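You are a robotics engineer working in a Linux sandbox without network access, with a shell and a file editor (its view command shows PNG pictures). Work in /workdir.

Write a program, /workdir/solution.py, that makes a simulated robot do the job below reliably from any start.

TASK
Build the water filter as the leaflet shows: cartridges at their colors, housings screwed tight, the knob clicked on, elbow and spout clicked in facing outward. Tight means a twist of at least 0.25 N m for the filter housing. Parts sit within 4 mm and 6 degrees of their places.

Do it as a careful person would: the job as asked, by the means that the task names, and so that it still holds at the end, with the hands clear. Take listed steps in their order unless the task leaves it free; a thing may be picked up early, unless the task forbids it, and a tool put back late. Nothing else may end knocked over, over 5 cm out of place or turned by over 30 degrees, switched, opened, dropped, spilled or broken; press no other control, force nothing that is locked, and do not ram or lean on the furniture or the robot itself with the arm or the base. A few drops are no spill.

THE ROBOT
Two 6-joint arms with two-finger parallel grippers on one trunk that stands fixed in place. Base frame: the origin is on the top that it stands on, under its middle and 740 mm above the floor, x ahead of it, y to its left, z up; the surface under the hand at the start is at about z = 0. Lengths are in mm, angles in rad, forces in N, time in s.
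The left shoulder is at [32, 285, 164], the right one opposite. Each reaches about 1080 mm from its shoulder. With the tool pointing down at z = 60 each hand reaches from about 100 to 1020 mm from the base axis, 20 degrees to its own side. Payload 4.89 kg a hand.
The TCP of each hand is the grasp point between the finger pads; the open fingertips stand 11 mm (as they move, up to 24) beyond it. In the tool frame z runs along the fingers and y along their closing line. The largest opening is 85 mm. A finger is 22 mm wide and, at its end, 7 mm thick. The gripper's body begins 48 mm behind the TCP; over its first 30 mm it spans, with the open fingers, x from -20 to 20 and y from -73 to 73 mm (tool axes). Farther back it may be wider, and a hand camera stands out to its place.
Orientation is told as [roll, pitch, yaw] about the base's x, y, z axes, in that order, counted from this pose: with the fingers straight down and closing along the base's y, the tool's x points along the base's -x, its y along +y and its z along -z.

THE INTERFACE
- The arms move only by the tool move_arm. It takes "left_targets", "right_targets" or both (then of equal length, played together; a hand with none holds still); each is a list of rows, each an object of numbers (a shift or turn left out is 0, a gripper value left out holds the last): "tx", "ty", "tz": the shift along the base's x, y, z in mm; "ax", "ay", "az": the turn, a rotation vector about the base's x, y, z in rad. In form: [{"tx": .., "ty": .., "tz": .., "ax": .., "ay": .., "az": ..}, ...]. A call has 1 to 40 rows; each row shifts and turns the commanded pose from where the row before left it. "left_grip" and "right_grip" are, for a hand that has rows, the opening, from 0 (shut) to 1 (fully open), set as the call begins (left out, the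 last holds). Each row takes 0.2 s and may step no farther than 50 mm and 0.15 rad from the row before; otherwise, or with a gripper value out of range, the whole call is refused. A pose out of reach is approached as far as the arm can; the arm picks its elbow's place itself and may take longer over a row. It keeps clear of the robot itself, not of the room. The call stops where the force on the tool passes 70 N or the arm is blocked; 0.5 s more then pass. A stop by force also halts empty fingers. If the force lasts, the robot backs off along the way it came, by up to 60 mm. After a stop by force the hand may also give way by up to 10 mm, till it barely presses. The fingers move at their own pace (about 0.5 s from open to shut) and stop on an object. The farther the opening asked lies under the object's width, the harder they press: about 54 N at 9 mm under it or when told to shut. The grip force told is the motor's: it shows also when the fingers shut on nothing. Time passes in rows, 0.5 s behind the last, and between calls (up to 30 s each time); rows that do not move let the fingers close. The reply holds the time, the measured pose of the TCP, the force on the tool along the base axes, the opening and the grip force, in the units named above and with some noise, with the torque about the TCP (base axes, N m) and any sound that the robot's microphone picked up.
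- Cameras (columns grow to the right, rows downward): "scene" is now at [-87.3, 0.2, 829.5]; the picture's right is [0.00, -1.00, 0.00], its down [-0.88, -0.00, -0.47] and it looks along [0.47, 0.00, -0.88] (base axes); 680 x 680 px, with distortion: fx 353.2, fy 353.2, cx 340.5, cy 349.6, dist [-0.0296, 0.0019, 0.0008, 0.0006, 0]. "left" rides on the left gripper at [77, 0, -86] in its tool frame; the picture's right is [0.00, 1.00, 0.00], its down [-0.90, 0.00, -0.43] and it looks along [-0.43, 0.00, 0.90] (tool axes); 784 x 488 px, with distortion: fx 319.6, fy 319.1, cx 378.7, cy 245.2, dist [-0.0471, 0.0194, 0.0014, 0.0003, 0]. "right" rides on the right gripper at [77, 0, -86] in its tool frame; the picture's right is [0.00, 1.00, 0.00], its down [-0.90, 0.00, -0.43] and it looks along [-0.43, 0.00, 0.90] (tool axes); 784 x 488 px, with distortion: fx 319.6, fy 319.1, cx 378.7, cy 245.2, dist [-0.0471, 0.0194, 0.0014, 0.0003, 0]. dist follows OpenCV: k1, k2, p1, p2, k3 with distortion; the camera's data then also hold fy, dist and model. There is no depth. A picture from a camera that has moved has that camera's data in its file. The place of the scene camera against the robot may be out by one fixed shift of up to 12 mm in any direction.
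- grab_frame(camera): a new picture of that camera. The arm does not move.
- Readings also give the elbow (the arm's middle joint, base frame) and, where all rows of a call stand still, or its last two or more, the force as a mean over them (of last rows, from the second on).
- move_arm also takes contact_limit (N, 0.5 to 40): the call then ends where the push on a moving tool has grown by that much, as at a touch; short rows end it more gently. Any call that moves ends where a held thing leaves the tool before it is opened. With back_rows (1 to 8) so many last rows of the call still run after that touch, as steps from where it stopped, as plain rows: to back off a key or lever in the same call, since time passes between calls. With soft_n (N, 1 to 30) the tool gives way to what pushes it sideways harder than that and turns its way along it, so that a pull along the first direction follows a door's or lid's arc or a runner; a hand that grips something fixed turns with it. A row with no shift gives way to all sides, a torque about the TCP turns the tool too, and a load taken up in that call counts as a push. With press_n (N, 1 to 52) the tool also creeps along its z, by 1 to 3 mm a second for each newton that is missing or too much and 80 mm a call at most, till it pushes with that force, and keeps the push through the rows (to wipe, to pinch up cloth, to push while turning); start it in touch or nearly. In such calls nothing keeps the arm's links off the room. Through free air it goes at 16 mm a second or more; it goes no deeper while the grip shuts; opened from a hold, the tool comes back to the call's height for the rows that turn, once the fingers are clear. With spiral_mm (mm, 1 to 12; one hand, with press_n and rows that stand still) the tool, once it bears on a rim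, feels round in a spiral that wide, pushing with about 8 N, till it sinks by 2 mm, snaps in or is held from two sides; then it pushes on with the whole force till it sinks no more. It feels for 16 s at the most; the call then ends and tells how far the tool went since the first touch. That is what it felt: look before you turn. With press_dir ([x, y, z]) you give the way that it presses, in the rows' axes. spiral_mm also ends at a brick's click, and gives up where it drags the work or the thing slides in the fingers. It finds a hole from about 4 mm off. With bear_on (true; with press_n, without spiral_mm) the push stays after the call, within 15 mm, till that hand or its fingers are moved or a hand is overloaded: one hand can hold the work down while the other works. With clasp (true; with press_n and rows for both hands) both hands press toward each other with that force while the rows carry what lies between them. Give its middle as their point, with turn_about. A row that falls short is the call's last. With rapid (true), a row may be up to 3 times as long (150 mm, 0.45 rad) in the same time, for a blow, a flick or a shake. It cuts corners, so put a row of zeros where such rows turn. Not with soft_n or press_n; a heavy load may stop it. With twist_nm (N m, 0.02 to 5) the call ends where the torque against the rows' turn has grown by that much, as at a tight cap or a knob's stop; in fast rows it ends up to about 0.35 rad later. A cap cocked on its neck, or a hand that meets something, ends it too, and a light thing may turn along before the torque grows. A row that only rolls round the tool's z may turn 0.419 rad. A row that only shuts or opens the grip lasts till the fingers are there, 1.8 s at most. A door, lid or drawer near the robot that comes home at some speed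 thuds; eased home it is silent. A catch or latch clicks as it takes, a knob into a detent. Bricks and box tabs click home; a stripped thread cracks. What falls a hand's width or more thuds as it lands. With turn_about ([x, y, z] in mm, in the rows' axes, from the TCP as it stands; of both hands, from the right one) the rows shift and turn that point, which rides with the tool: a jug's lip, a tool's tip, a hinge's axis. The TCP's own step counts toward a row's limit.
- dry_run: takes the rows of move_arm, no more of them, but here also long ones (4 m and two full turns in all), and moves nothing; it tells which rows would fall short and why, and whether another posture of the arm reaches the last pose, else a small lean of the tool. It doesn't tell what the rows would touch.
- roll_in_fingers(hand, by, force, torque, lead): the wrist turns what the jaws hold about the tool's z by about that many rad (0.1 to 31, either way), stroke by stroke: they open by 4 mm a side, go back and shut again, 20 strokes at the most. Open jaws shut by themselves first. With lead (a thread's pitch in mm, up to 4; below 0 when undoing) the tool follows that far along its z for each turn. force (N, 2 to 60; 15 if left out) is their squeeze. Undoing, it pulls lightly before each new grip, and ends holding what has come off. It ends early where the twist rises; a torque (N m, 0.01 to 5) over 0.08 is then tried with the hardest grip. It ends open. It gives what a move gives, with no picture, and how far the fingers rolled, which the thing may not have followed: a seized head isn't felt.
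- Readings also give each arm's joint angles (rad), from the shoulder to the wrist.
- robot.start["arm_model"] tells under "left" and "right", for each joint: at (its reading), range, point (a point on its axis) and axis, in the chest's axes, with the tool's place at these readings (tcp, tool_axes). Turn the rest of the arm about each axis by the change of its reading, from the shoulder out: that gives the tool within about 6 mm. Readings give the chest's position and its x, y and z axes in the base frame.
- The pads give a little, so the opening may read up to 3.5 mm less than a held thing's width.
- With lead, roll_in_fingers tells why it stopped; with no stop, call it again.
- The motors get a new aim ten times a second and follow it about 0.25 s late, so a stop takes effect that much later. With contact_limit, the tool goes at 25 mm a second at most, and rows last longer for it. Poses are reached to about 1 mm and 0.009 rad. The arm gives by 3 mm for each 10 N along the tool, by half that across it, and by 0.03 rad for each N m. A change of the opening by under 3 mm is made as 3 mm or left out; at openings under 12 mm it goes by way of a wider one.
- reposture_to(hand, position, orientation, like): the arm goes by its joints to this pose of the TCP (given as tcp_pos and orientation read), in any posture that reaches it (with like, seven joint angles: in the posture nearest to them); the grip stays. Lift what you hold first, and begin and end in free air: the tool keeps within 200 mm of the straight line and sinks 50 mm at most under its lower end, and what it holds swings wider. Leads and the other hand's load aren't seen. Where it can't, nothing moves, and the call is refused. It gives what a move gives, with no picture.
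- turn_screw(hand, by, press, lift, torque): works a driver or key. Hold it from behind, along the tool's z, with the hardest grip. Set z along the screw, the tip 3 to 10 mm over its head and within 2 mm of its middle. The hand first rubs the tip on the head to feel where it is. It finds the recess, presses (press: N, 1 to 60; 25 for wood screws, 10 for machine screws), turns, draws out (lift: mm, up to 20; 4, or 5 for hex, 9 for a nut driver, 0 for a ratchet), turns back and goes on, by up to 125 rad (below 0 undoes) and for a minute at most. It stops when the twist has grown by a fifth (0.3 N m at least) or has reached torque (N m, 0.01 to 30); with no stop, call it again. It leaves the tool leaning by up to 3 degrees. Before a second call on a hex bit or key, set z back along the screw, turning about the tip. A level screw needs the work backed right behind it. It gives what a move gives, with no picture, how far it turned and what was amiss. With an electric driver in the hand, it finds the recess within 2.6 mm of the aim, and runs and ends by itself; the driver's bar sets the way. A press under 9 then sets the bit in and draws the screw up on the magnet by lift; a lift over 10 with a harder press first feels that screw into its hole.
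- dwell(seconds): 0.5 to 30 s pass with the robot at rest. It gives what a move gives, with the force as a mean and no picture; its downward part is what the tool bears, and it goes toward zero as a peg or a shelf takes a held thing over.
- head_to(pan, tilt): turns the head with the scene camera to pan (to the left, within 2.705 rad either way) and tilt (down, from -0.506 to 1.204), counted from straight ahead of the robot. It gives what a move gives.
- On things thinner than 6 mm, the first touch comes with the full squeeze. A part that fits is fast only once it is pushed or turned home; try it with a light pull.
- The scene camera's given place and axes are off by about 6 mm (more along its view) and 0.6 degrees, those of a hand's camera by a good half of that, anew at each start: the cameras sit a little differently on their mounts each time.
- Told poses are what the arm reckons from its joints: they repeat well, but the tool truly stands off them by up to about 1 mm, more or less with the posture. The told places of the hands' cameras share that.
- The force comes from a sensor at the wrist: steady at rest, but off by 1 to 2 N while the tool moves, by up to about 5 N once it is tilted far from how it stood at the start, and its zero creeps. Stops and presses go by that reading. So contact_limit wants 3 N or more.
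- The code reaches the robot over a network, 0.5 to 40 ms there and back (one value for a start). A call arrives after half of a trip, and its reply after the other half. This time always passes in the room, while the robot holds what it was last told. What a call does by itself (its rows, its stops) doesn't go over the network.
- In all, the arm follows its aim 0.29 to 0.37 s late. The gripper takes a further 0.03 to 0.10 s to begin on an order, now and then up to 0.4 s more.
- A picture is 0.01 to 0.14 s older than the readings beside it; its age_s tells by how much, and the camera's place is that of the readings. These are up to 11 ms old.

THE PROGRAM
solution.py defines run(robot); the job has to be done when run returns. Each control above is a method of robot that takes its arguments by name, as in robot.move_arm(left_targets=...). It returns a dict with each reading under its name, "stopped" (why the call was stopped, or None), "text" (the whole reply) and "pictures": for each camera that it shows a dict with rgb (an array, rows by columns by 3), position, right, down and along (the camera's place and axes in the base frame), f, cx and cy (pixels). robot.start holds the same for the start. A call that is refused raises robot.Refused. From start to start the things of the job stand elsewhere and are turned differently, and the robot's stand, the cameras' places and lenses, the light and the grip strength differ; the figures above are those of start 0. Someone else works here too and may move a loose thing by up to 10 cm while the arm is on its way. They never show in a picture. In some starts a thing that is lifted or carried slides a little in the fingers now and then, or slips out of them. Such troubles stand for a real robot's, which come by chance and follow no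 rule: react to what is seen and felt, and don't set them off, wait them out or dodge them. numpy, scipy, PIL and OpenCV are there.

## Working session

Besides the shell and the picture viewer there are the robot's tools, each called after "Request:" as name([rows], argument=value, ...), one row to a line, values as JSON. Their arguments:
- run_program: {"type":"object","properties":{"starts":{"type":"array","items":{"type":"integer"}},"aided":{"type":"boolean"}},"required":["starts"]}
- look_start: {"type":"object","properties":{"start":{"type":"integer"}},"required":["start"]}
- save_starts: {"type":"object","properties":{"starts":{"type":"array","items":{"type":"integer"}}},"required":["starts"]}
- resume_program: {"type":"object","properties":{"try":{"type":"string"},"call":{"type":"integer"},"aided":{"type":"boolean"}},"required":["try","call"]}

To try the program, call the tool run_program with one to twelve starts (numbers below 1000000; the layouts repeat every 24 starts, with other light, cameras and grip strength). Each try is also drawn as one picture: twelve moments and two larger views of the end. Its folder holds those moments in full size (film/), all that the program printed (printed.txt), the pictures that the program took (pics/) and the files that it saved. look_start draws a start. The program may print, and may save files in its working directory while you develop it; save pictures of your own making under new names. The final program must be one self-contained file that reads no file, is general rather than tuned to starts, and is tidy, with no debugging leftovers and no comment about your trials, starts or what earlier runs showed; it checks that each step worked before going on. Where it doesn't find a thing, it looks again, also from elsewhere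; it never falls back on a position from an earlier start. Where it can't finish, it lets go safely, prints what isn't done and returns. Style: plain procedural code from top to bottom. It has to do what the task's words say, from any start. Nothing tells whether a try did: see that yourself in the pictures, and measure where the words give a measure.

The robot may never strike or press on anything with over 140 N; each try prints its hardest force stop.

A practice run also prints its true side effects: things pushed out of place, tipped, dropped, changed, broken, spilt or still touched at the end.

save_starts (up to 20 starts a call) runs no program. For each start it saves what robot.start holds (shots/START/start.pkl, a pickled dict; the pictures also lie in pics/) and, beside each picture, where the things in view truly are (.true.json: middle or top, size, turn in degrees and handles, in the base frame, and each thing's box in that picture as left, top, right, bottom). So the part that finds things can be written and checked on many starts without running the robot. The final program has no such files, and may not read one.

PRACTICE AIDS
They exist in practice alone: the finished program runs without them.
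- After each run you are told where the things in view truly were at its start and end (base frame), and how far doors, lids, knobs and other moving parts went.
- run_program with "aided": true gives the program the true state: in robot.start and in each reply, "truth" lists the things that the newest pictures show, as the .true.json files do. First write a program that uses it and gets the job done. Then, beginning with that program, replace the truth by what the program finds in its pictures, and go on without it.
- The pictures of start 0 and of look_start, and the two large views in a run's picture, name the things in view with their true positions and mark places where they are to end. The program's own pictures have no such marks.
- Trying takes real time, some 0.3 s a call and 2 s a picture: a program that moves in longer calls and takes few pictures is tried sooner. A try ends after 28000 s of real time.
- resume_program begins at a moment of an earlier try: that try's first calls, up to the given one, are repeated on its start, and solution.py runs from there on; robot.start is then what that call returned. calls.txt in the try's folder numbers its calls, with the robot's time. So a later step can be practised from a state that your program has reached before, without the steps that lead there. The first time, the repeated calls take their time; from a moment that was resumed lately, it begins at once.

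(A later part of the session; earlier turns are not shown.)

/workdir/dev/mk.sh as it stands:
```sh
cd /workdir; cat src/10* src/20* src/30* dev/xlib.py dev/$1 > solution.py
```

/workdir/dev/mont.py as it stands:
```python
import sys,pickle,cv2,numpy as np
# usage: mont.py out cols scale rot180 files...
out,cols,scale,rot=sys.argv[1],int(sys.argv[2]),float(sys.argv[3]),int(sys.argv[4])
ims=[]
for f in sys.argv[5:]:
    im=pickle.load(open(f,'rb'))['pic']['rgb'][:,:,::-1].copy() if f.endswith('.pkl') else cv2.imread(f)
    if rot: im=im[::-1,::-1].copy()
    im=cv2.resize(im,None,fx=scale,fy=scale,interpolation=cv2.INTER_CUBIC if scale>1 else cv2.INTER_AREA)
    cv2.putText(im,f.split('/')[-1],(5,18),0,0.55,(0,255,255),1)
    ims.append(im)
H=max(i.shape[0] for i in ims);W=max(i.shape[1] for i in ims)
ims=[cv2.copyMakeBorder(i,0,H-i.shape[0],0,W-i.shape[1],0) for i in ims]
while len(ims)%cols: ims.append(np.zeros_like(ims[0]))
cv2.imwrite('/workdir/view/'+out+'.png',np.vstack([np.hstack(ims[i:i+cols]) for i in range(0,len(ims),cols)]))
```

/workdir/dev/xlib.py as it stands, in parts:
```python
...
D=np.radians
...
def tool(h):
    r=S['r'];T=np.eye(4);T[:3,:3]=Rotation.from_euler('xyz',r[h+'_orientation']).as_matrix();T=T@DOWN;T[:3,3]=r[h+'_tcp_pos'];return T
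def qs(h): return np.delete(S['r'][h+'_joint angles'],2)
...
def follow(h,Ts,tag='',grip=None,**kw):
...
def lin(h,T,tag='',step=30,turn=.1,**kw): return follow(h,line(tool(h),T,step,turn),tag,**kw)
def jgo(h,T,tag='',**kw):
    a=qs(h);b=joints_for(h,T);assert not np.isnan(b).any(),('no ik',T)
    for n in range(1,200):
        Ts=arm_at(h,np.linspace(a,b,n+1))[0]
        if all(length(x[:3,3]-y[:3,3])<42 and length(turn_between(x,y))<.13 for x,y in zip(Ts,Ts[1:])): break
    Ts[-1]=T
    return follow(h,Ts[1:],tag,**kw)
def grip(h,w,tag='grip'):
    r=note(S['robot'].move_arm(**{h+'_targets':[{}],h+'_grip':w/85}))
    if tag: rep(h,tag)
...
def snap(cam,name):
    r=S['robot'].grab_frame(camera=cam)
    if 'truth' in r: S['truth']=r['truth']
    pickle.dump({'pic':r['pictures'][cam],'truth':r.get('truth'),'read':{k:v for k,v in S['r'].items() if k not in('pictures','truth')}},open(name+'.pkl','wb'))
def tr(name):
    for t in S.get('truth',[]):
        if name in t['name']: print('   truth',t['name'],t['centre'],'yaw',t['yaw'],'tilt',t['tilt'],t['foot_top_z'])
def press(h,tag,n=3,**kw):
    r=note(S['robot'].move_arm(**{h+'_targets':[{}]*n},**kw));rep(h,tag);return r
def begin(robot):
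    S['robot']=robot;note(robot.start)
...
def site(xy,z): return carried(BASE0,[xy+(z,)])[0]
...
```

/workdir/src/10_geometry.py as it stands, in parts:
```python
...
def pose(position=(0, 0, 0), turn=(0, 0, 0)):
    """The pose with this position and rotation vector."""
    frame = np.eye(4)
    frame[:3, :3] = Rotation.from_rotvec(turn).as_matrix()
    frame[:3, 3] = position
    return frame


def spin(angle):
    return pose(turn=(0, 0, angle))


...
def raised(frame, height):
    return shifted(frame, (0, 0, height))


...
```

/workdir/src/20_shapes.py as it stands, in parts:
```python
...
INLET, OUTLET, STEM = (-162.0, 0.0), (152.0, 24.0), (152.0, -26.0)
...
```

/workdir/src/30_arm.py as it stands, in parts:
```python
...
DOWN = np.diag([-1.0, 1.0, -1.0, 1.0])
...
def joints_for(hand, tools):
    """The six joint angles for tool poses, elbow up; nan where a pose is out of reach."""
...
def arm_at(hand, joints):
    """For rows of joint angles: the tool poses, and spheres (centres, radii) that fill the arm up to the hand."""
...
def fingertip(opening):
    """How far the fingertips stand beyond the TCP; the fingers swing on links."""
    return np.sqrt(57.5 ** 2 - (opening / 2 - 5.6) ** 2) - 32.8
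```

Request:
resume_program(try="026_start0", call=329, aided=true)

```text
start 0: the program ran to its end; ended at 389 s after 10 calls; force stops 0; side effects: none; picture: runs/027_start0/film.png
truly, at the start (base frame, mm): water filter base middle [177.0, -10.0, 33.0], turned 89.0 degrees; seal ring middle [281.0, -266.0, 15.0], turned -80.0 degrees; white filter cartridge middle [358.0, 122.0, 45.0], turned 51.0 degrees; seal ring middle [296.0, -349.0, 15.0], turned -80.0 degrees; black filter cartridge middle [404.0, 474.0, 45.0], turned -133.0 degrees; seal ring middle [311.0, -432.0, 15.0], turned -80.0 degrees; green filter cartridge middle [172.0, 278.0, 45.0], turned 60.0 degrees; filter housing middle [364.0, 258.0, 28.0], turned 39.0 degrees; filter housing middle [272.0, 393.0, 28.0], turned 173.0 degrees; filter housing middle [604.0, 307.0, 28.0], turned -35.0 degrees; inlet elbow middle [432.0, -217.0, 9.0], turned -32.0 degrees; flow knob middle [354.0, -124.0, 11.0], turned -126.0 degrees; filter spout middle [533.0, -439.0, 10.0], turned -20.0 degrees; water filter leaflet middle [594.0, 10.0, 133.0], turned -87.0 degrees; spout holder middle [457.0, -389.0, 11.0], turned -79.0 degrees
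truly, at the end (base frame, mm): water filter base middle [176.0, -10.0, 33.0], turned 89.0 degrees; seal ring middle [175.0, -110.0, 33.0], turned -90.0 degrees; white filter cartridge middle [175.0, -111.0, 95.0], turned -39.0 degrees; black filter cartridge middle [177.0, -21.0, 95.0], turned 136.0 degrees; seal ring middle [179.0, 70.0, 33.0], turned -87.0 degrees; green filter cartridge middle [190.0, 285.0, 45.0], turned 47.0 degrees; filter housing middle [175.0, -110.0, 92.0], turned 4.0 degrees; filter housing middle [272.0, 393.0, 28.0], turned 173.0 degrees; filter housing middle [604.0, 307.0, 28.0], turned -35.0 degrees; inlet elbow middle [173.0, -181.0, 55.0], turned 87.0 degrees; flow knob middle [205.0, 141.0, 41.0], turned -125.0 degrees; filter spout middle [157.0, 114.0, 114.0], turned -88.0 degrees; water filter leaflet middle [594.0, 10.0, 133.0], turned -87.0 degrees
over t 382.7 [173.2 142.9 259.8] ('err', array([-0.73,  0.37, -0.37]), array([ 0.19, -0.26,  0.09])) F [0.4, 2.2, -1.2] M [-0.15, 0.1, 0.27] w 16.8 42.9  
above t 384.3 [174.  142.  115.1] ('err', array([ 0.07, -0.53, -0.07]), array([ 0.12,  0.02, -0.33])) F [-0.3, 2.0, -1.9] M [-0.12, 0.12, 0.24] w 16.8 42.9  
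   truth filter spout [158.0, 114.0, 135.0] yaw -88.0 tilt 0 [54.0, 216.0]
[155.92 142.23   0.  ] [155.97 141.93  54.93]
in t 386.2 [173.  142.5  94.4] ('err', array([-0.93, -0.03,  6.23]), array([-0.2 ,  0.09,  0.26])) F [-0.8, 2.2, -0.6] M [-0.05, 0.25, 0.29] w 16.8 42.6 stopped in row 1 (right hand): the force on the tool changed by as much as was asked; the commanded pose now lies on the row's line, as far along as the tool go 
[154.91 141.9   34.26]
   truth filter spout [157.0, 115.0, 114.0] yaw -87.0 tilt 0 [34.0, 195.0]
   truth water filter base [176.0, -10.0, 33.0] yaw 89.0 tilt 0 [0.0, 65.0]
grip t 387.2 [173.9 142.3  94.3]  F [-0.2, 2.0, -1.7] M [-0.12, 0.23, 0.25] w 39.6 0.1  
back t 388.5 [231.3 141.4 135.4] ('err', array([ 0.02, -0.36,  1.01]), array([0., 0., 0.])) F [-0.5, 2.4, -1.4] M [-0.18, 0.19, 0.29] w 39.6 0.0  
   truth filter spout [157.0, 114.0, 114.0] yaw -88.0 tilt 0 [33.0, 195.0]
[ 1.16  0.21  1.72  1.93  1.57 -0.41]
[1.16 0.21 1.72 1.93 1.57 2.74]
```

```bash
cd /workdir; grep -v "272.0, 393\|604.0, 307\|^left_\|^right_" runs/027_start0/printed.txt | cut -c1-450;  tail -3 runs/027_start0/calls.txt; python3 dev/mont.py a 2 1 0 runs/027_start0/s{6,9,7,10}.pkl
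```

```text
over t 382.7 [173.2 142.9 259.8] ('err', array([-0.73,  0.37, -0.37]), array([ 0.19, -0.26,  0.09])) F [0.4, 2.2, -1.2] M [-0.15, 0.1, 0.27] w 16.8 42.9  
above t 384.3 [174.  142.  115.1] ('err', array([ 0.07, -0.53, -0.07]), array([ 0.12,  0.02, -0.33])) F [-0.3, 2.0, -1.9] M [-0.12, 0.12, 0.24] w 16.8 42.9  
   truth filter spout [158.0, 114.0, 135.0] yaw -88.0 tilt 0 [54.0, 216.0]
[155.92 142.23   0.  ] [155.97 141.93  54.93]
in t 386.2 [173.  142.5  94.4] ('err', array([-0.93, -0.03,  6.23]), array([-0.2 ,  0.09,  0.26])) F [-0.8, 2.2, -0.6] M [-0.05, 0.25, 0.29] w 16.8 42.6 stopped in row 1 (right hand): the force on the tool changed by as much as was asked; the commanded pose now lies on the row's line, as far along as the tool go 
[154.91 141.9   34.26]
   truth filter spout [157.0, 115.0, 114.0] yaw -87.0 tilt 0 [34.0, 195.0]
   truth water filter base [176.0, -10.0, 33.0] yaw 89.0 tilt 0 [0.0, 65.0]
grip t 387.2 [173.9 142.3  94.3]  F [-0.2, 2.0, -1.7] M [-0.12, 0.23, 0.25] w 39.6 0.1  
back t 388.5 [231.3 141.4 135.4] ('err', array([ 0.02, -0.36,  1.01]), array([0., 0., 0.])) F [-0.5, 2.4, -1.4] M [-0.18, 0.19, 0.29] w 39.6 0.0  
   truth filter spout [157.0, 114.0, 114.0] yaw -88.0 tilt 0 [33.0, 195.0]
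[ 1.16  0.21  1.72  1.93  1.57 -0.41]
[1.16 0.21 1.72 1.93 1.57 2.74]
337 388.5 s move_arm
338 388.5 s grab_frame
339 388.5 s grab_frame
```

View /workdir/view/a.png

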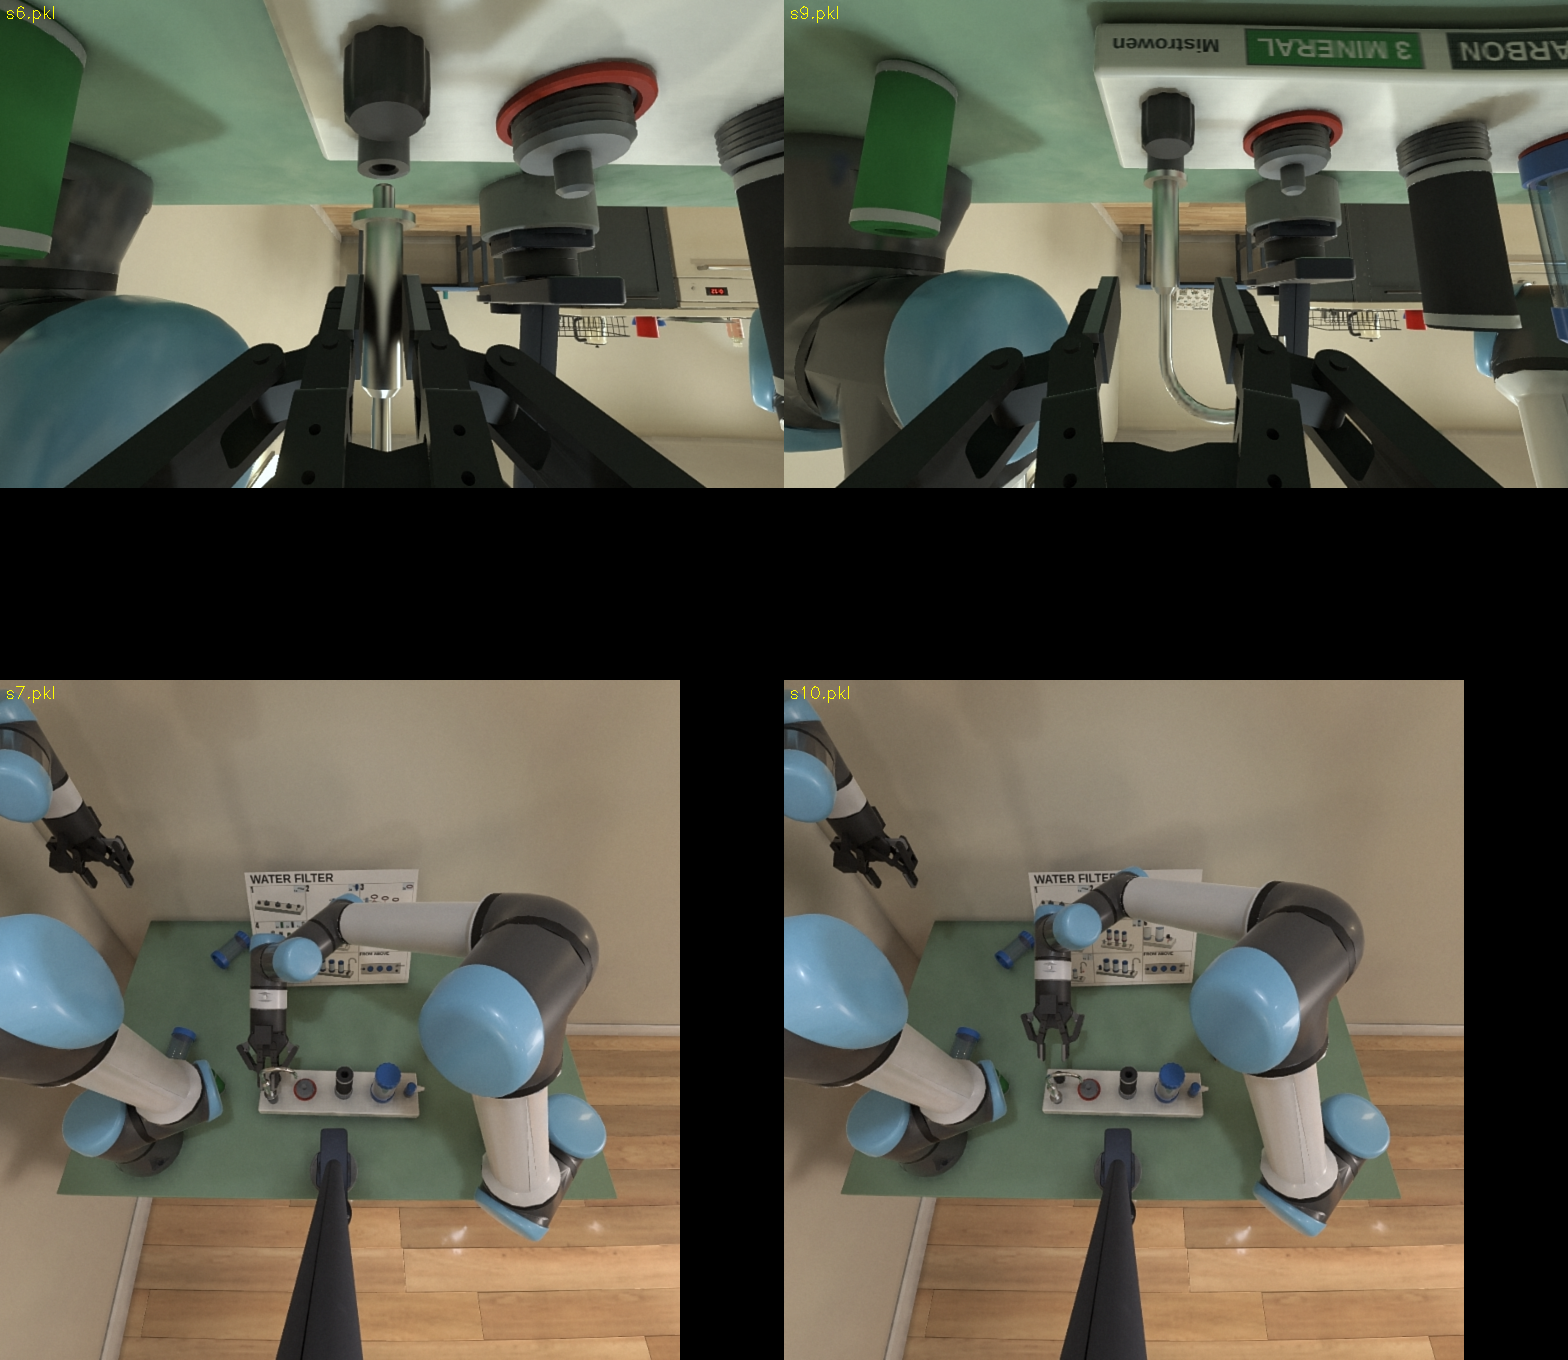

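```bash
cd /workdir; cat > dev/x3.py <<'EOF'
def run(robot):
    begin(robot);h='right'
    at=site(OUTLET,0)+[-.3,0,0]
    def G(z,yaw,flip=0): return pose(at+[0,0,z],(0,0,D(yaw)))@pose((-3,0,93+fingertip(8)))@spin(flip)@DOWN
    for f in (0,np.pi): print(f,[joints_for(h,G(33.5,y,f))[5] for y in (-88,-45,0,45,89)])
    f=np.pi if not np.isnan([joints_for(h,G(33.5,y,np.pi))[5] for y in range(-88,89,3)]).any() else 0
    lin(h,raised(tool(h),150),'up')
    jgo(h,G(150,-88,f),'over',grip=30);snap(h,'t0')
    lin(h,G(33.5,-88,f),'at');snap(h,'t1');grip(h,0);snap(h,'t2');tr('spout')
    follow(h,[G(33.5,y,f) for y in np.linspace(-88,89,24)[1:]],'turn');snap(h,'t3');snap('scene','t4');tr('spout');tr('base')
    for n in (8,15,22,30,38,45):
        r=press(h,'p%d'%n,n=5,press_n=n)
        if 'heard' in r['text']:break
    snap('scene','t5');tr('spout');tr('base')
    grip(h,30);lin(h,raised(tool(h),150),'up');snap(h,'t6');tr('spout')
EOF
sh dev/mk.sh x3.py
```

```text
(no output)
```

Request:
resume_program(try="027_start0", call=337, aided=true)

```text
start 0: the program ran to its end; ended at 410 s after 20 calls; force stops 0; side effects: none; picture: runs/028_start0/film.png
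truly, at the start (base frame, mm): water filter base middle [177.0, -10.0, 33.0], turned 89.0 degrees; seal ring middle [281.0, -266.0, 15.0], turned -80.0 degrees; white filter cartridge middle [358.0, 122.0, 45.0], turned 51.0 degrees; seal ring middle [296.0, -349.0, 15.0], turned -80.0 degrees; black filter cartridge middle [404.0, 474.0, 45.0], turned -133.0 degrees; seal ring middle [311.0, -432.0, 15.0], turned -80.0 degrees; green filter cartridge middle [172.0, 278.0, 45.0], turned 60.0 degrees; filter housing middle [364.0, 258.0, 28.0], turned 39.0 degrees; filter housing middle [272.0, 393.0, 28.0], turned 173.0 degrees; filter housing middle [604.0, 307.0, 28.0], turned -35.0 degrees; inlet elbow middle [432.0, -217.0, 9.0], turned -32.0 degrees; flow knob middle [354.0, -124.0, 11.0], turned -126.0 degrees; filter spout middle [533.0, -439.0, 10.0], turned -20.0 degrees; water filter leaflet middle [594.0, 10.0, 133.0], turned -87.0 degrees; spout holder middle [457.0, -389.0, 11.0], turned -79.0 degrees
truly, at the end (base frame, mm): water filter base middle [176.0, -10.0, 33.0], turned 89.0 degrees; white filter cartridge middle [175.0, -111.0, 95.0], turned -39.0 degrees; seal ring middle [300.0, -349.0, 15.0], turned -79.0 degrees; black filter cartridge middle [177.0, -21.0, 95.0], turned 136.0 degrees; seal ring middle [179.0, 70.0, 33.0], turned -87.0 degrees; green filter cartridge middle [190.0, 285.0, 45.0], turned 47.0 degrees; filter housing middle [175.0, -110.0, 92.0], turned 4.0 degrees; filter housing middle [272.0, 393.0, 28.0], turned 173.0 degrees; filter housing middle [604.0, 307.0, 28.0], turned -35.0 degrees; inlet elbow middle [173.0, -181.0, 55.0], turned 87.0 degrees; flow knob middle [205.0, 141.0, 41.0], turned -125.0 degrees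; filter spout middle [157.0, 114.0, 114.0], turned -87.0 degrees
 meet the other arm; short by 5.0 mm and 0.0 rad)']
grip t 401.0 [155.7 145.2 184.8]  F [-0.9, 0.0, -0.9] M [0.01, -0.09, 0.02] w 8.0 53.8  
   truth filter spout [157.0, 114.0, 114.0] yaw -87.0 tilt 0 [33.0, 195.0]
turn t 401.9 [155.7 145.2 184.8] ('err', array([-0.17,  5.97, 33.62]), array([  -0.18,    0.18, -176.89])) F [-0.6, 0.3, -0.7] M [-0.03, -0.05, 0.01] w 8.0 53.4  ['right hand out of reach, approached as far as the arm can: row 1 (row 1: the arm would meet the other arm; short by 34.0 mm and 0.14 rad)']
   truth filter spout [157.0, 114.0, 114.0] yaw -87.0 tilt 0 [33.0, 195.0]
   truth water filter base [176.0, -10.0, 33.0] yaw 89.0 tilt 0 [0.0, 65.0]
p8 t 402.8 [155.7 145.3 184.8]  F [-0.5, 0.5, 0.2] M [0.04, -0.06, 0.01] w 8.0 53.3  ["right hand out of reach, approached as far as the arm can: row 1 (row 1: the arm would meet the robot's body; short by 0.0 mm and 0.0 rad)"]
p15 t 403.6 [155.7 145.3 184.7]  F [0.2, 0.9, 2.1] M [0.04, 0.0, 0.0] w 8.0 53.9  ["right hand out of reach, approached as far as the arm can: row 1 (row 1: the arm would meet the robot's body; short by 0.0 mm and 0.0 rad)"]
p22 t 404.5 [155.7 145.4 184.8]  F [1.0, 0.4, 1.6] M [0.13, 0.1, -0.01] w 8.0 53.5  ["right hand out of reach, approached as far as the arm can: row 1 (row 1: the arm would meet the robot's body; short by 0.0 mm and 0.0 rad)"]
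p30 t 405.3 [155.7 145.3 184.7]  F [-0.9, -1.3, 8.0] M [-0.17, 0.06, 0.0] w 8.0 53.8  ["right hand out of reach, approached as far as the arm can: row 1 (row 1: the arm would meet the robot's body; short by 0.0 mm and 0.0 rad)"]
p38 t 406.1 [155.7 145.3 184.7]  F [-0.6, -0.7, 5.8] M [0.01, -0.03, 0.0] w 8.0 52.9  ["right hand out of reach, approached as far as the arm can: row 1 (row 1: the arm would meet the robot's body; short by 0.0 mm and 0.0 rad)"]
p45 t 406.9 [155.7 145.3 184.8]  F [-0.2, 0.5, 2.2] M [0.16, -0.06, -0.02] w 8.0 53.3  ["right hand out of reach, approached as far as the arm can: row 1 (row 1: the arm would meet the robot's body; short by 0.0 mm and 0.0 rad)"]
   truth filter spout [157.0, 114.0, 114.0] yaw -87.0 tilt 0 [33.0, 195.0]
   truth water filter base [176.0, -10.0, 33.0] yaw 89.0 tilt 0 [0.0, 65.0]
grip t 408.0 [155.5 145.3 182.5]  F [-0.3, -0.1, -0.5] M [0.04, -0.05, -0.01] w 30.0 0.2  
up t 409.6 [155.3 145.  332.4] ('err', array([-0.2, -0.3, -0.1]), array([0., 0., 0.])) F [-0.5, 0.5, -0.8] M [-0.05, -0.05, -0.01] w 30.0 0.0  
   truth filter spout [157.0, 114.0, 114.0] yaw -87.0 tilt 0 [33.0, 195.0]
```

```bash
cd /workdir; grep -v "272.0, 393\|604.0, 307\|^left_\|^right_" runs/028_start0/printed.txt | cut -c1-450;  tail -3 runs/028_start0/calls.txt; python3 dev/mont.py a 2 1 0 runs/028_start0/t{0,2,3,6}.pkl
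```

```text
0 [np.float64(2.702843838232461), np.float64(1.955067799739782), np.float64(1.1696347004538), np.float64(0.38127086730848553), np.float64(-0.3907486605521382)]
3.141592653589793 [np.float64(-0.4387488153573324), np.float64(-1.1865248538500108), np.float64(-1.9719579531359932), np.float64(-2.7603217862813074), np.float64(2.7508439930376554)]
up t 390.1 [231.  141.4 285.6] ('err', array([-0.3, -0.1,  0.2]), array([-0.  , -0.23, -0.  ])) F [0.2, 2.1, -1.5] M [-0.14, 0.25, 0.25] w 39.6 0.0  
over t 398.7 [156.3 146.  267. ] ('err', array([ 0.48,  0.77, -0.68]), array([-0.22, -0.12,  0.11])) F [-0.9, 0.2, -0.4] M [-0.02, -0.14, 0.0] w 29.6 0.0  
at t 400.0 [155.6 145.2 184.5] ('err', array([-0.22, -0.03, 33.32]), array([ 0.  ,  0.  , -0.29])) F [-0.4, 0.6, -1.1] M [-0.07, -0.04, 0.0] w 29.6 0.1  ['right hand out of reach, approached as far as the arm can: row 3 (row 3: the arm would meet the other arm; short by 5.0 mm and 0.0 rad)']
grip t 401.0 [155.7 145.2 184.8]  F [-0.9, 0.0, -0.9] M [0.01, -0.09, 0.02] w 8.0 53.8  
   truth filter spout [157.0, 114.0, 114.0] yaw -87.0 tilt 0 [33.0, 195.0]
turn t 401.9 [155.7 145.2 184.8] ('err', array([-0.17,  5.97, 33.62]), array([  -0.18,    0.18, -176.89])) F [-0.6, 0.3, -0.7] M [-0.03, -0.05, 0.01] w 8.0 53.4  ['right hand out of reach, approached as far as the arm can: row 1 (row 1: the arm would meet the other arm; short by 34.0 mm and 0.14 rad)']
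   truth filter spout [157.0, 114.0, 114.0] yaw -87.0 tilt 0 [33.0, 195.0]
   truth water filter base [176.0, -10.0, 33.0] yaw 89.0 tilt 0 [0.0, 65.0]
p8 t 402.8 [155.7 145.3 184.8]  F [-0.5, 0.5, 0.2] M [0.04, -0.06, 0.01] w 8.0 53.3  ["right hand out of reach, approached as far as the arm can: row 1 (row 1: the arm would meet the robot's body; short by 0.0 mm and 0.0 rad)"]
p15 t 403.6 [155.7 145.3 184.7]  F [0.2, 0.9, 2.1] M [0.04, 0.0, 0.0] w 8.0 53.9  ["right hand out of reach, approached as far as the arm can: row 1 (row 1: the arm would meet the robot's body; short by 0.0 mm and 0.0 rad)"]
p22 t 404.5 [155.7 145.4 184.8]  F [1.0, 0.4, 1.6] M [0.13, 0.1, -0.01] w 8.0 53.5  ["right hand out of reach, approached as far as the arm can: row 1 (row 1: the arm would meet the robot's body; short by 0.0 mm and 0.0 rad)"]
p30 t 405.3 [155.7 145.3 184.7]  F [-0.9, -1.3, 8.0] M [-0.17, 0.06, 0.0] w 8.0 53.8  ["right hand out of reach, approached as far as the arm can: row 1 (row 1: the arm would meet the robot's body; short by 0.0 mm and 0.0 rad)"]
p38 t 406.1 [155.7 145.3 184.7]  F [-0.6, -0.7, 5.8] M [0.01, -0.03, 0.0] w 8.0 52.9  ["right hand out of reach, approached as far as the arm can: row 1 (row 1: the arm would meet the robot's body; short by 0.0 mm and 0.0 rad)"]
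p45 t 406.9 [155.7 145.3 184.8]  F [-0.2, 0.5, 2.2] M [0.16, -0.06, -0.02] w 8.0 53.3  ["right hand out of reach, approached as far as the arm can: row 1 (row 1: the arm would meet the robot's body; short by 0.0 mm and 0.0 rad)"]
   truth filter spout [157.0, 114.0, 114.0] yaw -87.0 tilt 0 [33.0, 195.0]
   truth water filter base [176.0, -10.0, 33.0] yaw 89.0 tilt 0 [0.0, 65.0]
grip t 408.0 [155.5 145.3 182.5]  F [-0.3, -0.1, -0.5] M [0.04, -0.05, -0.01] w 30.0 0.2  
up t 409.6 [155.3 145.  332.4] ('err', array([-0.2, -0.3, -0.1]), array([0., 0., 0.])) F [-0.5, 0.5, -0.8] M [-0.05, -0.05, -0.01] w 30.0 0.0  
   truth filter spout [157.0, 114.0, 114.0] yaw -87.0 tilt 0 [33.0, 195.0]
355 408.0 s move_arm
356 409.6 s move_arm
357 409.7 s grab_frame
```

View /workdir/view/a.png

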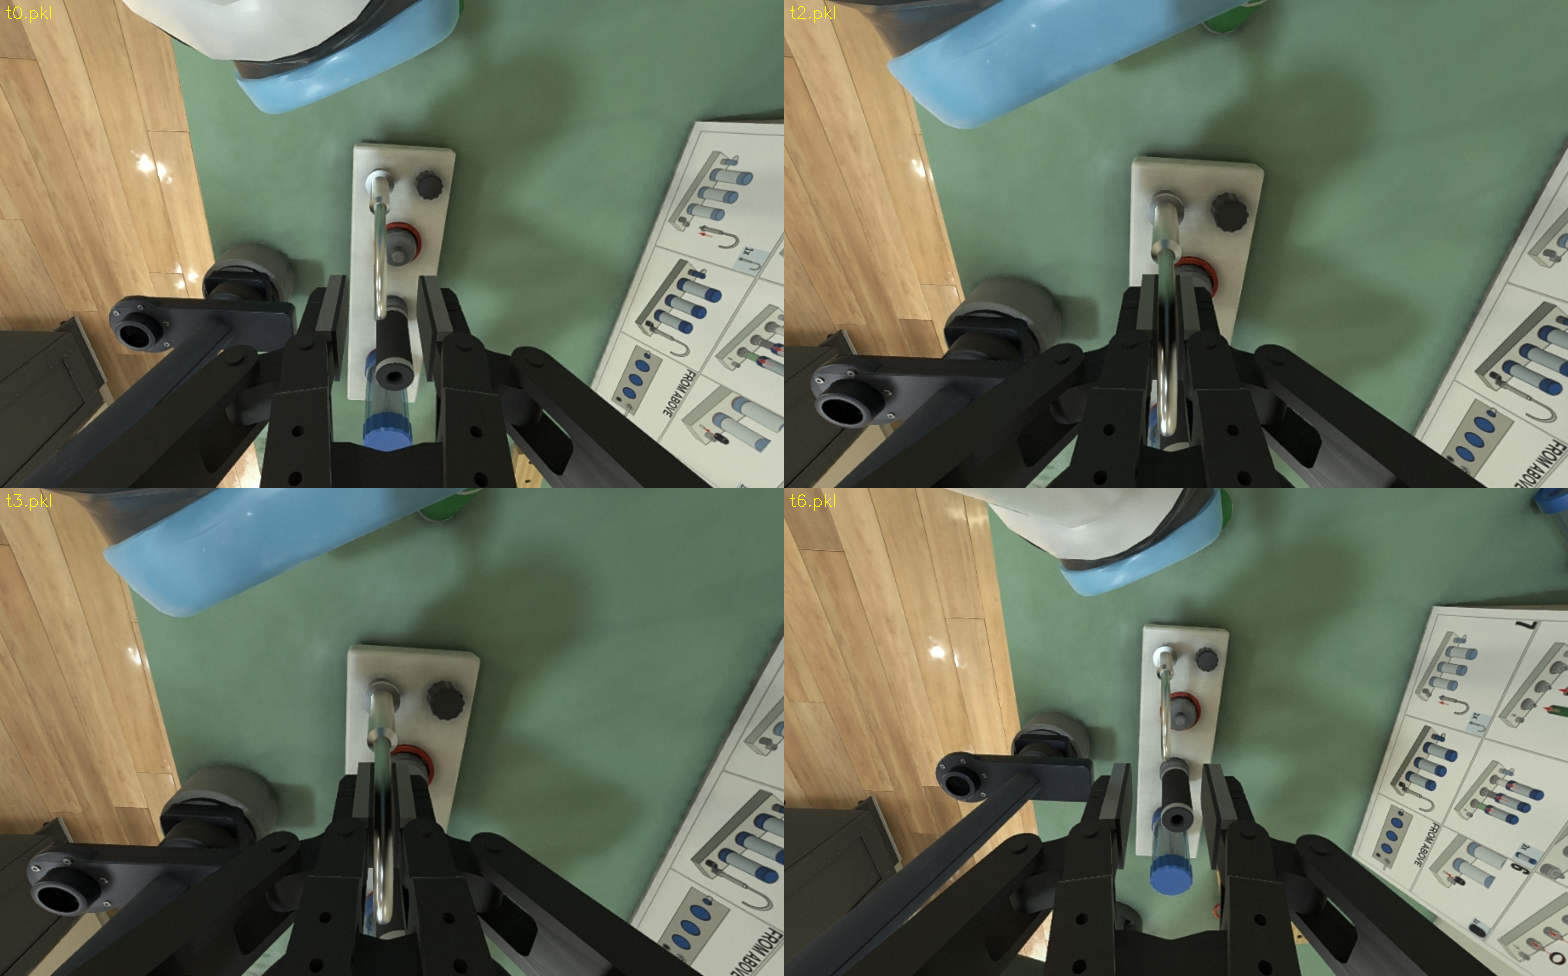

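```bash
cd /workdir; sed -i "s/    lin(h,raised(tool(h),150),'up')\$/    lin(h,raised(tool(h),150),'up');jgo('left',topdown((640,330,420),0),'park');print(qs('left'))/" dev/x3.py; sh dev/mk.sh x3.py; grep -n park dev/x3.py
```

```text
7:    lin(h,raised(tool(h),150),'up');jgo('left',topdown((640,330,420),0),'park');print(qs('left'))
```

Request:
resume_program(try="027_start0", call=337, aided=true)

```text
start 0: the program ran to its end; ended at 412 s after 21 calls; force stops 0; side effects: none; picture: runs/029_start0/film.png
truly, at the start (base frame, mm): water filter base middle [177.0, -10.0, 33.0], turned 89.0 degrees; seal ring middle [281.0, -266.0, 15.0], turned -80.0 degrees; white filter cartridge middle [358.0, 122.0, 45.0], turned 51.0 degrees; seal ring middle [296.0, -349.0, 15.0], turned -80.0 degrees; black filter cartridge middle [404.0, 474.0, 45.0], turned -133.0 degrees; seal ring middle [311.0, -432.0, 15.0], turned -80.0 degrees; green filter cartridge middle [172.0, 278.0, 45.0], turned 60.0 degrees; filter housing middle [364.0, 258.0, 28.0], turned 39.0 degrees; filter housing middle [272.0, 393.0, 28.0], turned 173.0 degrees; filter housing middle [604.0, 307.0, 28.0], turned -35.0 degrees; inlet elbow middle [432.0, -217.0, 9.0], turned -32.0 degrees; flow knob middle [354.0, -124.0, 11.0], turned -126.0 degrees; filter spout middle [533.0, -439.0, 10.0], turned -20.0 degrees; water filter leaflet middle [594.0, 10.0, 133.0], turned -87.0 degrees; spout holder middle [457.0, -389.0, 11.0], turned -79.0 degrees
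truly, at the end (base frame, mm): water filter base middle [176.0, -10.0, 33.0], turned 89.0 degrees; white filter cartridge middle [175.0, -111.0, 95.0], turned -39.0 degrees; seal ring middle [300.0, -349.0, 15.0], turned -79.0 degrees; black filter cartridge middle [177.0, -21.0, 95.0], turned 136.0 degrees; seal ring middle [179.0, 70.0, 33.0], turned -87.0 degrees; green filter cartridge middle [190.0, 285.0, 45.0], turned 47.0 degrees; filter housing middle [175.0, -110.0, 92.0], turned 4.0 degrees; filter housing middle [272.0, 393.0, 28.0], turned 173.0 degrees; filter housing middle [604.0, 307.0, 28.0], turned -35.0 degrees; inlet elbow middle [173.0, -181.0, 55.0], turned 87.0 degrees; flow knob middle [205.0, 141.0, 41.0], turned -125.0 degrees; filter spout middle [158.0, 114.0, 114.0], turned -85.0 degrees
lter spout [160.0, 114.0, 116.0] yaw -84.0 tilt 1 [34.0, 197.0]
turn t 404.2 [157.9 144.3 164.7] ('err', array([ 2.03,  5.07, 13.52]), array([  -2.  ,    0.45, -169.6 ])) F [1.5, 0.9, -0.7] M [0.02, -0.3, 0.0] w 8.0 54.0  ['right hand out of reach, approached as far as the arm can: row 1 (row 1: the arm would meet the other arm; short by 14.0 mm and 0.017 rad)']
   truth filter spout [160.0, 114.0, 116.0] yaw -84.0 tilt 1 [34.0, 197.0]
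   truth water filter base [176.0, -10.0, 33.0] yaw 89.0 tilt 0 [0.0, 65.0]
p8 t 405.1 [157.9 144.3 164.7]  F [1.8, 0.8, -0.7] M [0.02, -0.27, -0.02] w 8.0 53.6  ["right hand out of reach, approached as far as the arm can: row 1 (row 1: the arm would meet the robot's body; short by 0.0 mm and 0.0 rad)"]
p15 t 405.9 [157.9 144.3 164.7]  F [1.2, 0.9, -0.9] M [0.01, -0.34, 0.0] w 8.0 54.0  ["right hand out of reach, approached as far as the arm can: row 1 (row 1: the arm would meet the robot's body; short by 0.0 mm and 0.0 rad)"]
p22 t 406.8 [157.9 144.3 164.7]  F [1.3, 0.5, -0.8] M [0.04, -0.33, 0.0] w 8.0 53.9  ["right hand out of reach, approached as far as the arm can: row 1 (row 1: the arm would meet the robot's body; short by 0.0 mm and 0.0 rad)"]
p30 t 407.6 [157.9 144.3 164.7]  F [1.2, 0.9, -0.8] M [0.0, -0.35, 0.01] w 8.0 53.4  ["right hand out of reach, approached as far as the arm can: row 1 (row 1: the arm would meet the robot's body; short by 0.0 mm and 0.0 rad)"]
p38 t 408.4 [157.9 144.3 164.7]  F [1.1, 0.6, -0.8] M [0.05, -0.35, -0.01] w 8.0 54.0  ["right hand out of reach, approached as far as the arm can: row 1 (row 1: the arm would meet the robot's body; short by 0.0 mm and 0.0 rad)"]
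p45 t 409.3 [157.9 144.3 164.7]  F [1.1, 0.8, -0.8] M [0.04, -0.35, -0.01] w 8.0 53.7  ["right hand out of reach, approached as far as the arm can: row 1 (row 1: the arm would meet the robot's body; short by 0.0 mm and 0.0 rad)"]
   truth filter spout [160.0, 114.0, 116.0] yaw -84.0 tilt 1 [34.0, 197.0]
   truth water filter base [176.0, -10.0, 33.0] yaw 89.0 tilt 0 [0.0, 65.0]
grip t 410.3 [157.3 144.2 164.4]  F [-0.8, 0.8, -0.7] M [-0.1, -0.1, -0.01] w 29.6 0.1  
up t 411.8 [157.4 143.9 257.1] ('err', array([  0.1,  -0.3, -57.3]), array([ 0.13, -0.09,  0.06])) F [-0.4, 0.4, -1.0] M [-0.04, -0.02, -0.01] w 29.6 0.2  ['right hand out of reach, approached as far as the arm can: row 4 (row 4: the arm would meet the other arm; short by 27.0 mm and 0.0 rad)']
   truth filter spout [158.0, 114.0, 114.0] yaw -85.0 tilt 0 [33.0, 195.0]
```

```bash
cd /workdir; grep -v "272.0, 393\|604.0, 307\|^left_\|^right_" runs/029_start0/printed.txt | cut -c1-350;  tail -3 runs/029_start0/calls.txt
```

```text
0 [np.float64(2.702843838232461), np.float64(1.955067799739782), np.float64(1.1696347004538), np.float64(0.38127086730848553), np.float64(-0.3907486605521382)]
3.141592653589793 [np.float64(-0.4387488153573324), np.float64(-1.1865248538500108), np.float64(-1.9719579531359932), np.float64(-2.7603217862813074), np.float64(2.7508439930376554)]
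up t 390.1 [231.  141.4 285.6] ('err', array([-0.3, -0.1,  0.2]), array([-0.  , -0.23, -0.  ])) F [0.2, 2.1, -1.5] M [-0.14, 0.25, 0.25] w 39.6 0.0  
park t 392.6 [640.3 330.7 420. ] ('err', array([0.3, 0.7, 0. ]), array([-0.23, -0.11,  0.11])) F [-0.4, -0.1, -0.2] M [0.0, -0.04, -0.03] w 70.4 0.1  
[-0.08  0.21  1.15  1.36  1.57 -0.08]
over t 399.6 [167.1 139.7 257.3] ('err', array([ 11.28,  -5.53, -10.38]), array([ 1.18, 12.25, 57.14])) F [0.8, -0.3, -1.8] M [0.07, 0.18, -0.02] w 29.6 0.1  ['right hand out of reach, approached as far as the arm can: row 32 (row 32: the arm would meet the other arm; short by 2.0 mm and 0.122 rad)']
at t 402.3 [157.5 144.2 164.7] ('err', array([ 1.68, -1.03, 13.52]), array([0.23, 1.75, 7.39])) F [0.0, 0.6, -0.2] M [-0.06, 0.0, 0.01] w 29.6 0.1  ['right hand out of reach, approached as far as the arm can: row 10 (row 10: the arm would meet the other arm; short by 4.0 mm and 0.035 rad)']
grip t 403.4 [157.9 144.2 164.7]  F [1.5, 0.8, -0.7] M [0.04, -0.29, 0.0] w 8.0 53.4  
   truth filter spout [160.0, 114.0, 116.0] yaw -84.0 tilt 1 [34.0, 197.0]
turn t 404.2 [157.9 144.3 164.7] ('err', array([ 2.03,  5.07, 13.52]), array([  -2.  ,    0.45, -169.6 ])) F [1.5, 0.9, -0.7] M [0.02, -0.3, 0.0] w 8.0 54.0  ['right hand out of reach, approached as far as the arm can: row 1 (row 1: the arm would meet the other arm; short by 14.0 mm and 0.017 rad)']
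   truth filter spout [160.0, 114.0, 116.0] yaw -84.0 tilt 1 [34.0, 197.0]
   truth water filter base [176.0, -10.0, 33.0] yaw 89.0 tilt 0 [0.0, 65.0]
p8 t 405.1 [157.9 144.3 164.7]  F [1.8, 0.8, -0.7] M [0.02, -0.27, -0.02] w 8.0 53.6  ["right hand out of reach, approached as far as the arm can: row 1 (row 1: the arm would meet the robot's body; short by 0.0 mm and 0.0 rad)"]
p15 t 405.9 [157.9 144.3 164.7]  F [1.2, 0.9, -0.9] M [0.01, -0.34, 0.0] w 8.0 54.0  ["right hand out of reach, approached as far as the arm can: row 1 (row 1: the arm would meet the robot's body; short by 0.0 mm and 0.0 rad)"]
p22 t 406.8 [157.9 144.3 164.7]  F [1.3, 0.5, -0.8] M [0.04, -0.33, 0.0] w 8.0 53.9  ["right hand out of reach, approached as far as the arm can: row 1 (row 1: the arm would meet the robot's body; short by 0.0 mm and 0.0 rad)"]
p30 t 407.6 [157.9 144.3 164.7]  F [1.2, 0.9, -0.8] M [0.0, -0.35, 0.01] w 8.0 53.4  ["right hand out of reach, approached as far as the arm can: row 1 (row 1: the arm would meet the robot's body; short by 0.0 mm and 0.0 rad)"]
p38 t 408.4 [157.9 144.3 164.7]  F [1.1, 0.6, -0.8] M [0.05, -0.35, -0.01] w 8.0 54.0  ["right hand out of reach, approached as far as the arm can: row 1 (row 1: the arm would meet the robot's body; short by 0.0 mm and 0.0 rad)"]
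p45 t 409.3 [157.9 144.3 164.7]  F [1.1, 0.8, -0.8] M [0.04, -0.35, -0.01] w 8.0 53.7  ["right hand out of reach, approached as far as the arm can: row 1 (row 1: the arm would meet the robot's body; short by 0.0 mm and 0.0 rad)"]
   truth filter spout [160.0, 114.0, 116.0] yaw -84.0 tilt 1 [34.0, 197.0]
   truth water filter base [176.0, -10.0, 33.0] yaw 89.0 tilt 0 [0.0, 65.0]
grip t 410.3 [157.3 144.2 164.4]  F [-0.8, 0.8, -0.7] M [-0.1, -0.1, -0.01] w 29.6 0.1  
up t 411.8 [157.4 143.9 257.1] ('err', array([  0.1,  -0.3, -57.3]), array([ 0.13, -0.09,  0.06])) F [-0.4, 0.4, -1.0] M [-0.04, -0.02, -0.01] w 29.6 0.2  ['right hand out of reach, approached as far as the arm can: row 4 (row 4: the arm would meet the other arm; short by 27.0 mm and 0.0 rad)']
   truth filter spout [158.0, 114.0, 114.0] yaw -85.0 tilt 0 [33.0, 195.0]
356 410.3 s move_arm
357 411.8 s move_arm
358 411.8 s grab_frame
```

```bash
cd /workdir; cat >> dev/xlib.py <<'EOF'
PARK=np.array([1.0,-.25,1.0,2.3,2.4,0])
def park(h): return jgo(h,arm_at(h,PARK)[0][0],'park '+h)
EOF
cat > dev/x3.py <<'EOF'
def run(robot):
    begin(robot);h='right'
    at=site(OUTLET,0)+[-.3,0,0]
    lin(h,raised(tool(h),150),'up');park(h);print(qs(h));h='left';park(h);print(qs(h));snap('scene','parked')
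    def G(z,yaw,flip=0): return pose(at+[0,0,z],(0,0,D(yaw)))@pose((-3,0,93+fingertip(8)))@spin(flip)@DOWN
    for f in (0,np.pi): print(f,[joints_for(h,G(33.5,y,f))[5] for y in (-88,-45,0,45,89)])
    f=0
    jgo(h,G(150,-88,f),'over',grip=30);snap(h,'t0')
    lin(h,G(33.5,-88,f),'at');snap(h,'t1');grip(h,0);snap(h,'t2');tr('spout')
    follow(h,[G(33.5,y,f) for y in np.linspace(-88,89,24)[1:]],'turn');snap(h,'t3');snap('scene','t4');tr('spout');tr('base')
    for n in (8,15,22,30,38,45):
        r=press(h,'p%d'%n,n=5,press_n=n)
        if 'heard' in r['text']:break
    snap('scene','t5');tr('spout');tr('base')
    grip(h,30);lin(h,raised(tool(h),150),'up');snap(h,'t6');tr('spout')
    park(h)
EOF
sh dev/mk.sh x3.py
```

```text
(no output)
```

Request:
resume_program(try="027_start0", call=337, aided=true)

```text
start 0: the program ran to its end; ended at 431 s after 22 calls; force stops 0; side effects: none; picture: runs/030_start0/film.png
truly, at the start (base frame, mm): water filter base middle [177.0, -10.0, 33.0], turned 89.0 degrees; seal ring middle [281.0, -266.0, 15.0], turned -80.0 degrees; white filter cartridge middle [358.0, 122.0, 45.0], turned 51.0 degrees; seal ring middle [296.0, -349.0, 15.0], turned -80.0 degrees; black filter cartridge middle [404.0, 474.0, 45.0], turned -133.0 degrees; seal ring middle [311.0, -432.0, 15.0], turned -80.0 degrees; green filter cartridge middle [172.0, 278.0, 45.0], turned 60.0 degrees; filter housing middle [364.0, 258.0, 28.0], turned 39.0 degrees; filter housing middle [272.0, 393.0, 28.0], turned 173.0 degrees; filter housing middle [604.0, 307.0, 28.0], turned -35.0 degrees; inlet elbow middle [432.0, -217.0, 9.0], turned -32.0 degrees; flow knob middle [354.0, -124.0, 11.0], turned -126.0 degrees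; filter spout middle [533.0, -439.0, 10.0], turned -20.0 degrees; water filter leaflet middle [594.0, 10.0, 133.0], turned -87.0 degrees; spout holder middle [457.0, -389.0, 11.0], turned -79.0 degrees
truly, at the end (base frame, mm): water filter base middle [177.0, -10.0, 33.0], turned 89.0 degrees; white filter cartridge middle [175.0, -111.0, 95.0], turned -39.0 degrees; seal ring middle [300.0, -349.0, 15.0], turned -79.0 degrees; black filter cartridge middle [177.0, -21.0, 95.0], turned 136.0 degrees; seal ring middle [179.0, 70.0, 33.0], turned -87.0 degrees; green filter cartridge middle [190.0, 285.0, 45.0], turned 47.0 degrees; filter housing middle [175.0, -110.0, 92.0], turned 4.0 degrees; filter housing middle [272.0, 393.0, 28.0], turned 173.0 degrees; filter housing middle [604.0, 307.0, 28.0], turned -35.0 degrees; inlet elbow middle [173.0, -181.0, 55.0], turned 87.0 degrees; flow knob middle [205.0, 141.0, 41.0], turned -125.0 degrees; filter spout middle [156.0, 170.0, 113.0], turned 89.0 degrees
4] w 39.6 0.0  
park right t 398.1 [ 274.5 -168.5  958.5] ('err', array([ 0.11, -0.12, -0.69]), array([-0.05, -0.09, -0.04])) F [-1.8, -1.3, -0.7] M [-0.03, -0.13, 0.19] w 39.6 0.0  
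[ 1.   -0.25  1.    2.3   2.4  -0.  ]
park left t 403.2 [274.1 169.1 959.6] ('err', array([-0.29,  0.72,  0.41]), array([ 0.1 ,  0.05, -0.13])) F [-0.3, -1.7, 0.0] M [0.01, -0.02, 0.26] w 70.4 0.1  
[ 1.   -0.25  1.    2.29  2.4   0.  ]
0 [np.float64(-0.7791712262962276), np.float64(-0.020841492119465017), np.float64(0.7727876173340565), np.float64(1.561630964331341), np.float64(2.326469654844241)]
3.141592653589793 [np.float64(2.3624214272935653), np.float64(nan), np.float64(-2.3688050362557367), np.float64(-1.5799616892584523), np.float64(-0.8151229987455524)]
over t 407.8 [155.7 144.4 267.7] ('err', array([-0.12, -0.83,  0.02]), array([-0.22, -0.24,  0.11])) F [0.6, -0.8, 0.5] M [0.1, 0.1, -0.02] w 30.4 0.0  
at t 409.2 [156.1 145.3 151.3] ('err', array([0.28, 0.07, 0.12]), array([0.11, 0.23, 0.11])) F [0.8, -0.5, 0.4] M [0.03, 0.11, -0.04] w 30.4 0.1  
grip t 410.3 [156.1 145.2 151.4]  F [-0.3, -0.8, 0.4] M [0.06, 0.05, -0.02] w 8.0 53.9  
   truth filter spout [157.0, 114.0, 114.0] yaw -88.0 tilt 0 [33.0, 195.0]
turn t 415.6 [155.8 139.6 151.2] ('err', array([-0.07,  0.37,  0.02]), array([-0.11,  0.  , -0.31])) F [-0.2, -0.7, 0.2] M [0.02, 0.09, -0.02] w 8.0 53.8  
   truth filter spout [156.0, 171.0, 114.0] yaw 89.0 tilt 0 [33.0, 195.0]
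   truth water filter base [177.0, -10.0, 33.0] yaw 89.0 tilt 0 [0.0, 65.0]
p8 t 417.2 [155.8 139.1 151.1]  F [-1.4, 0.5, 8.5] M [0.1, 0.13, -0.03] w 8.0 53.5  
p15 t 418.9 [156.1 139.1 151.1]  F [-2.9, 1.9, 14.2] M [0.14, 0.15, -0.02] w 8.0 53.4  
p22 t 420.5 [156.2 139.2 151. ]  F [-4.0, 0.9, 21.5] M [0.16, 0.18, -0.02] w 8.0 53.5  
p30 t 422.1 [155.6 139.  150.2]  F [-4.6, 4.4, 29.3] M [0.2, 0.27, 0.0] w 8.0 53.1  ['heard: snap']
   truth filter spout [156.0, 170.0, 113.0] yaw 89.0 tilt 0 [32.0, 194.0]
   truth water filter base [177.0, -10.0, 33.0] yaw 89.0 tilt 0 [0.0, 65.0]
grip t 424.1 [155.4 139.2 150.1]  F [0.5, -0.8, 0.4] M [0.09, 0.07, -0.02] w 30.4 0.1  
up t 425.9 [155.7 139.8 289.7] ('err', array([  0.3,   0.6, -10.4]), array([0., 0., 0.])) F [0.0, 0.8, 0.0] M [-0.13, 0.0, -0.04] w 30.4 0.0  
   truth filter spout [156.0, 170.0, 113.0] yaw 89.0 tilt 0 [32.0, 194.0]
park left t 431.4 [274.4 167.9 959.4] ('err', array([ 0.01, -0.48,  0.21]), array([-0.14,  0.34,  0.16])) F [0.3, -1.5, -0.8] M [-0.03, -0.12, 0.18] w 30.4 0.0
```

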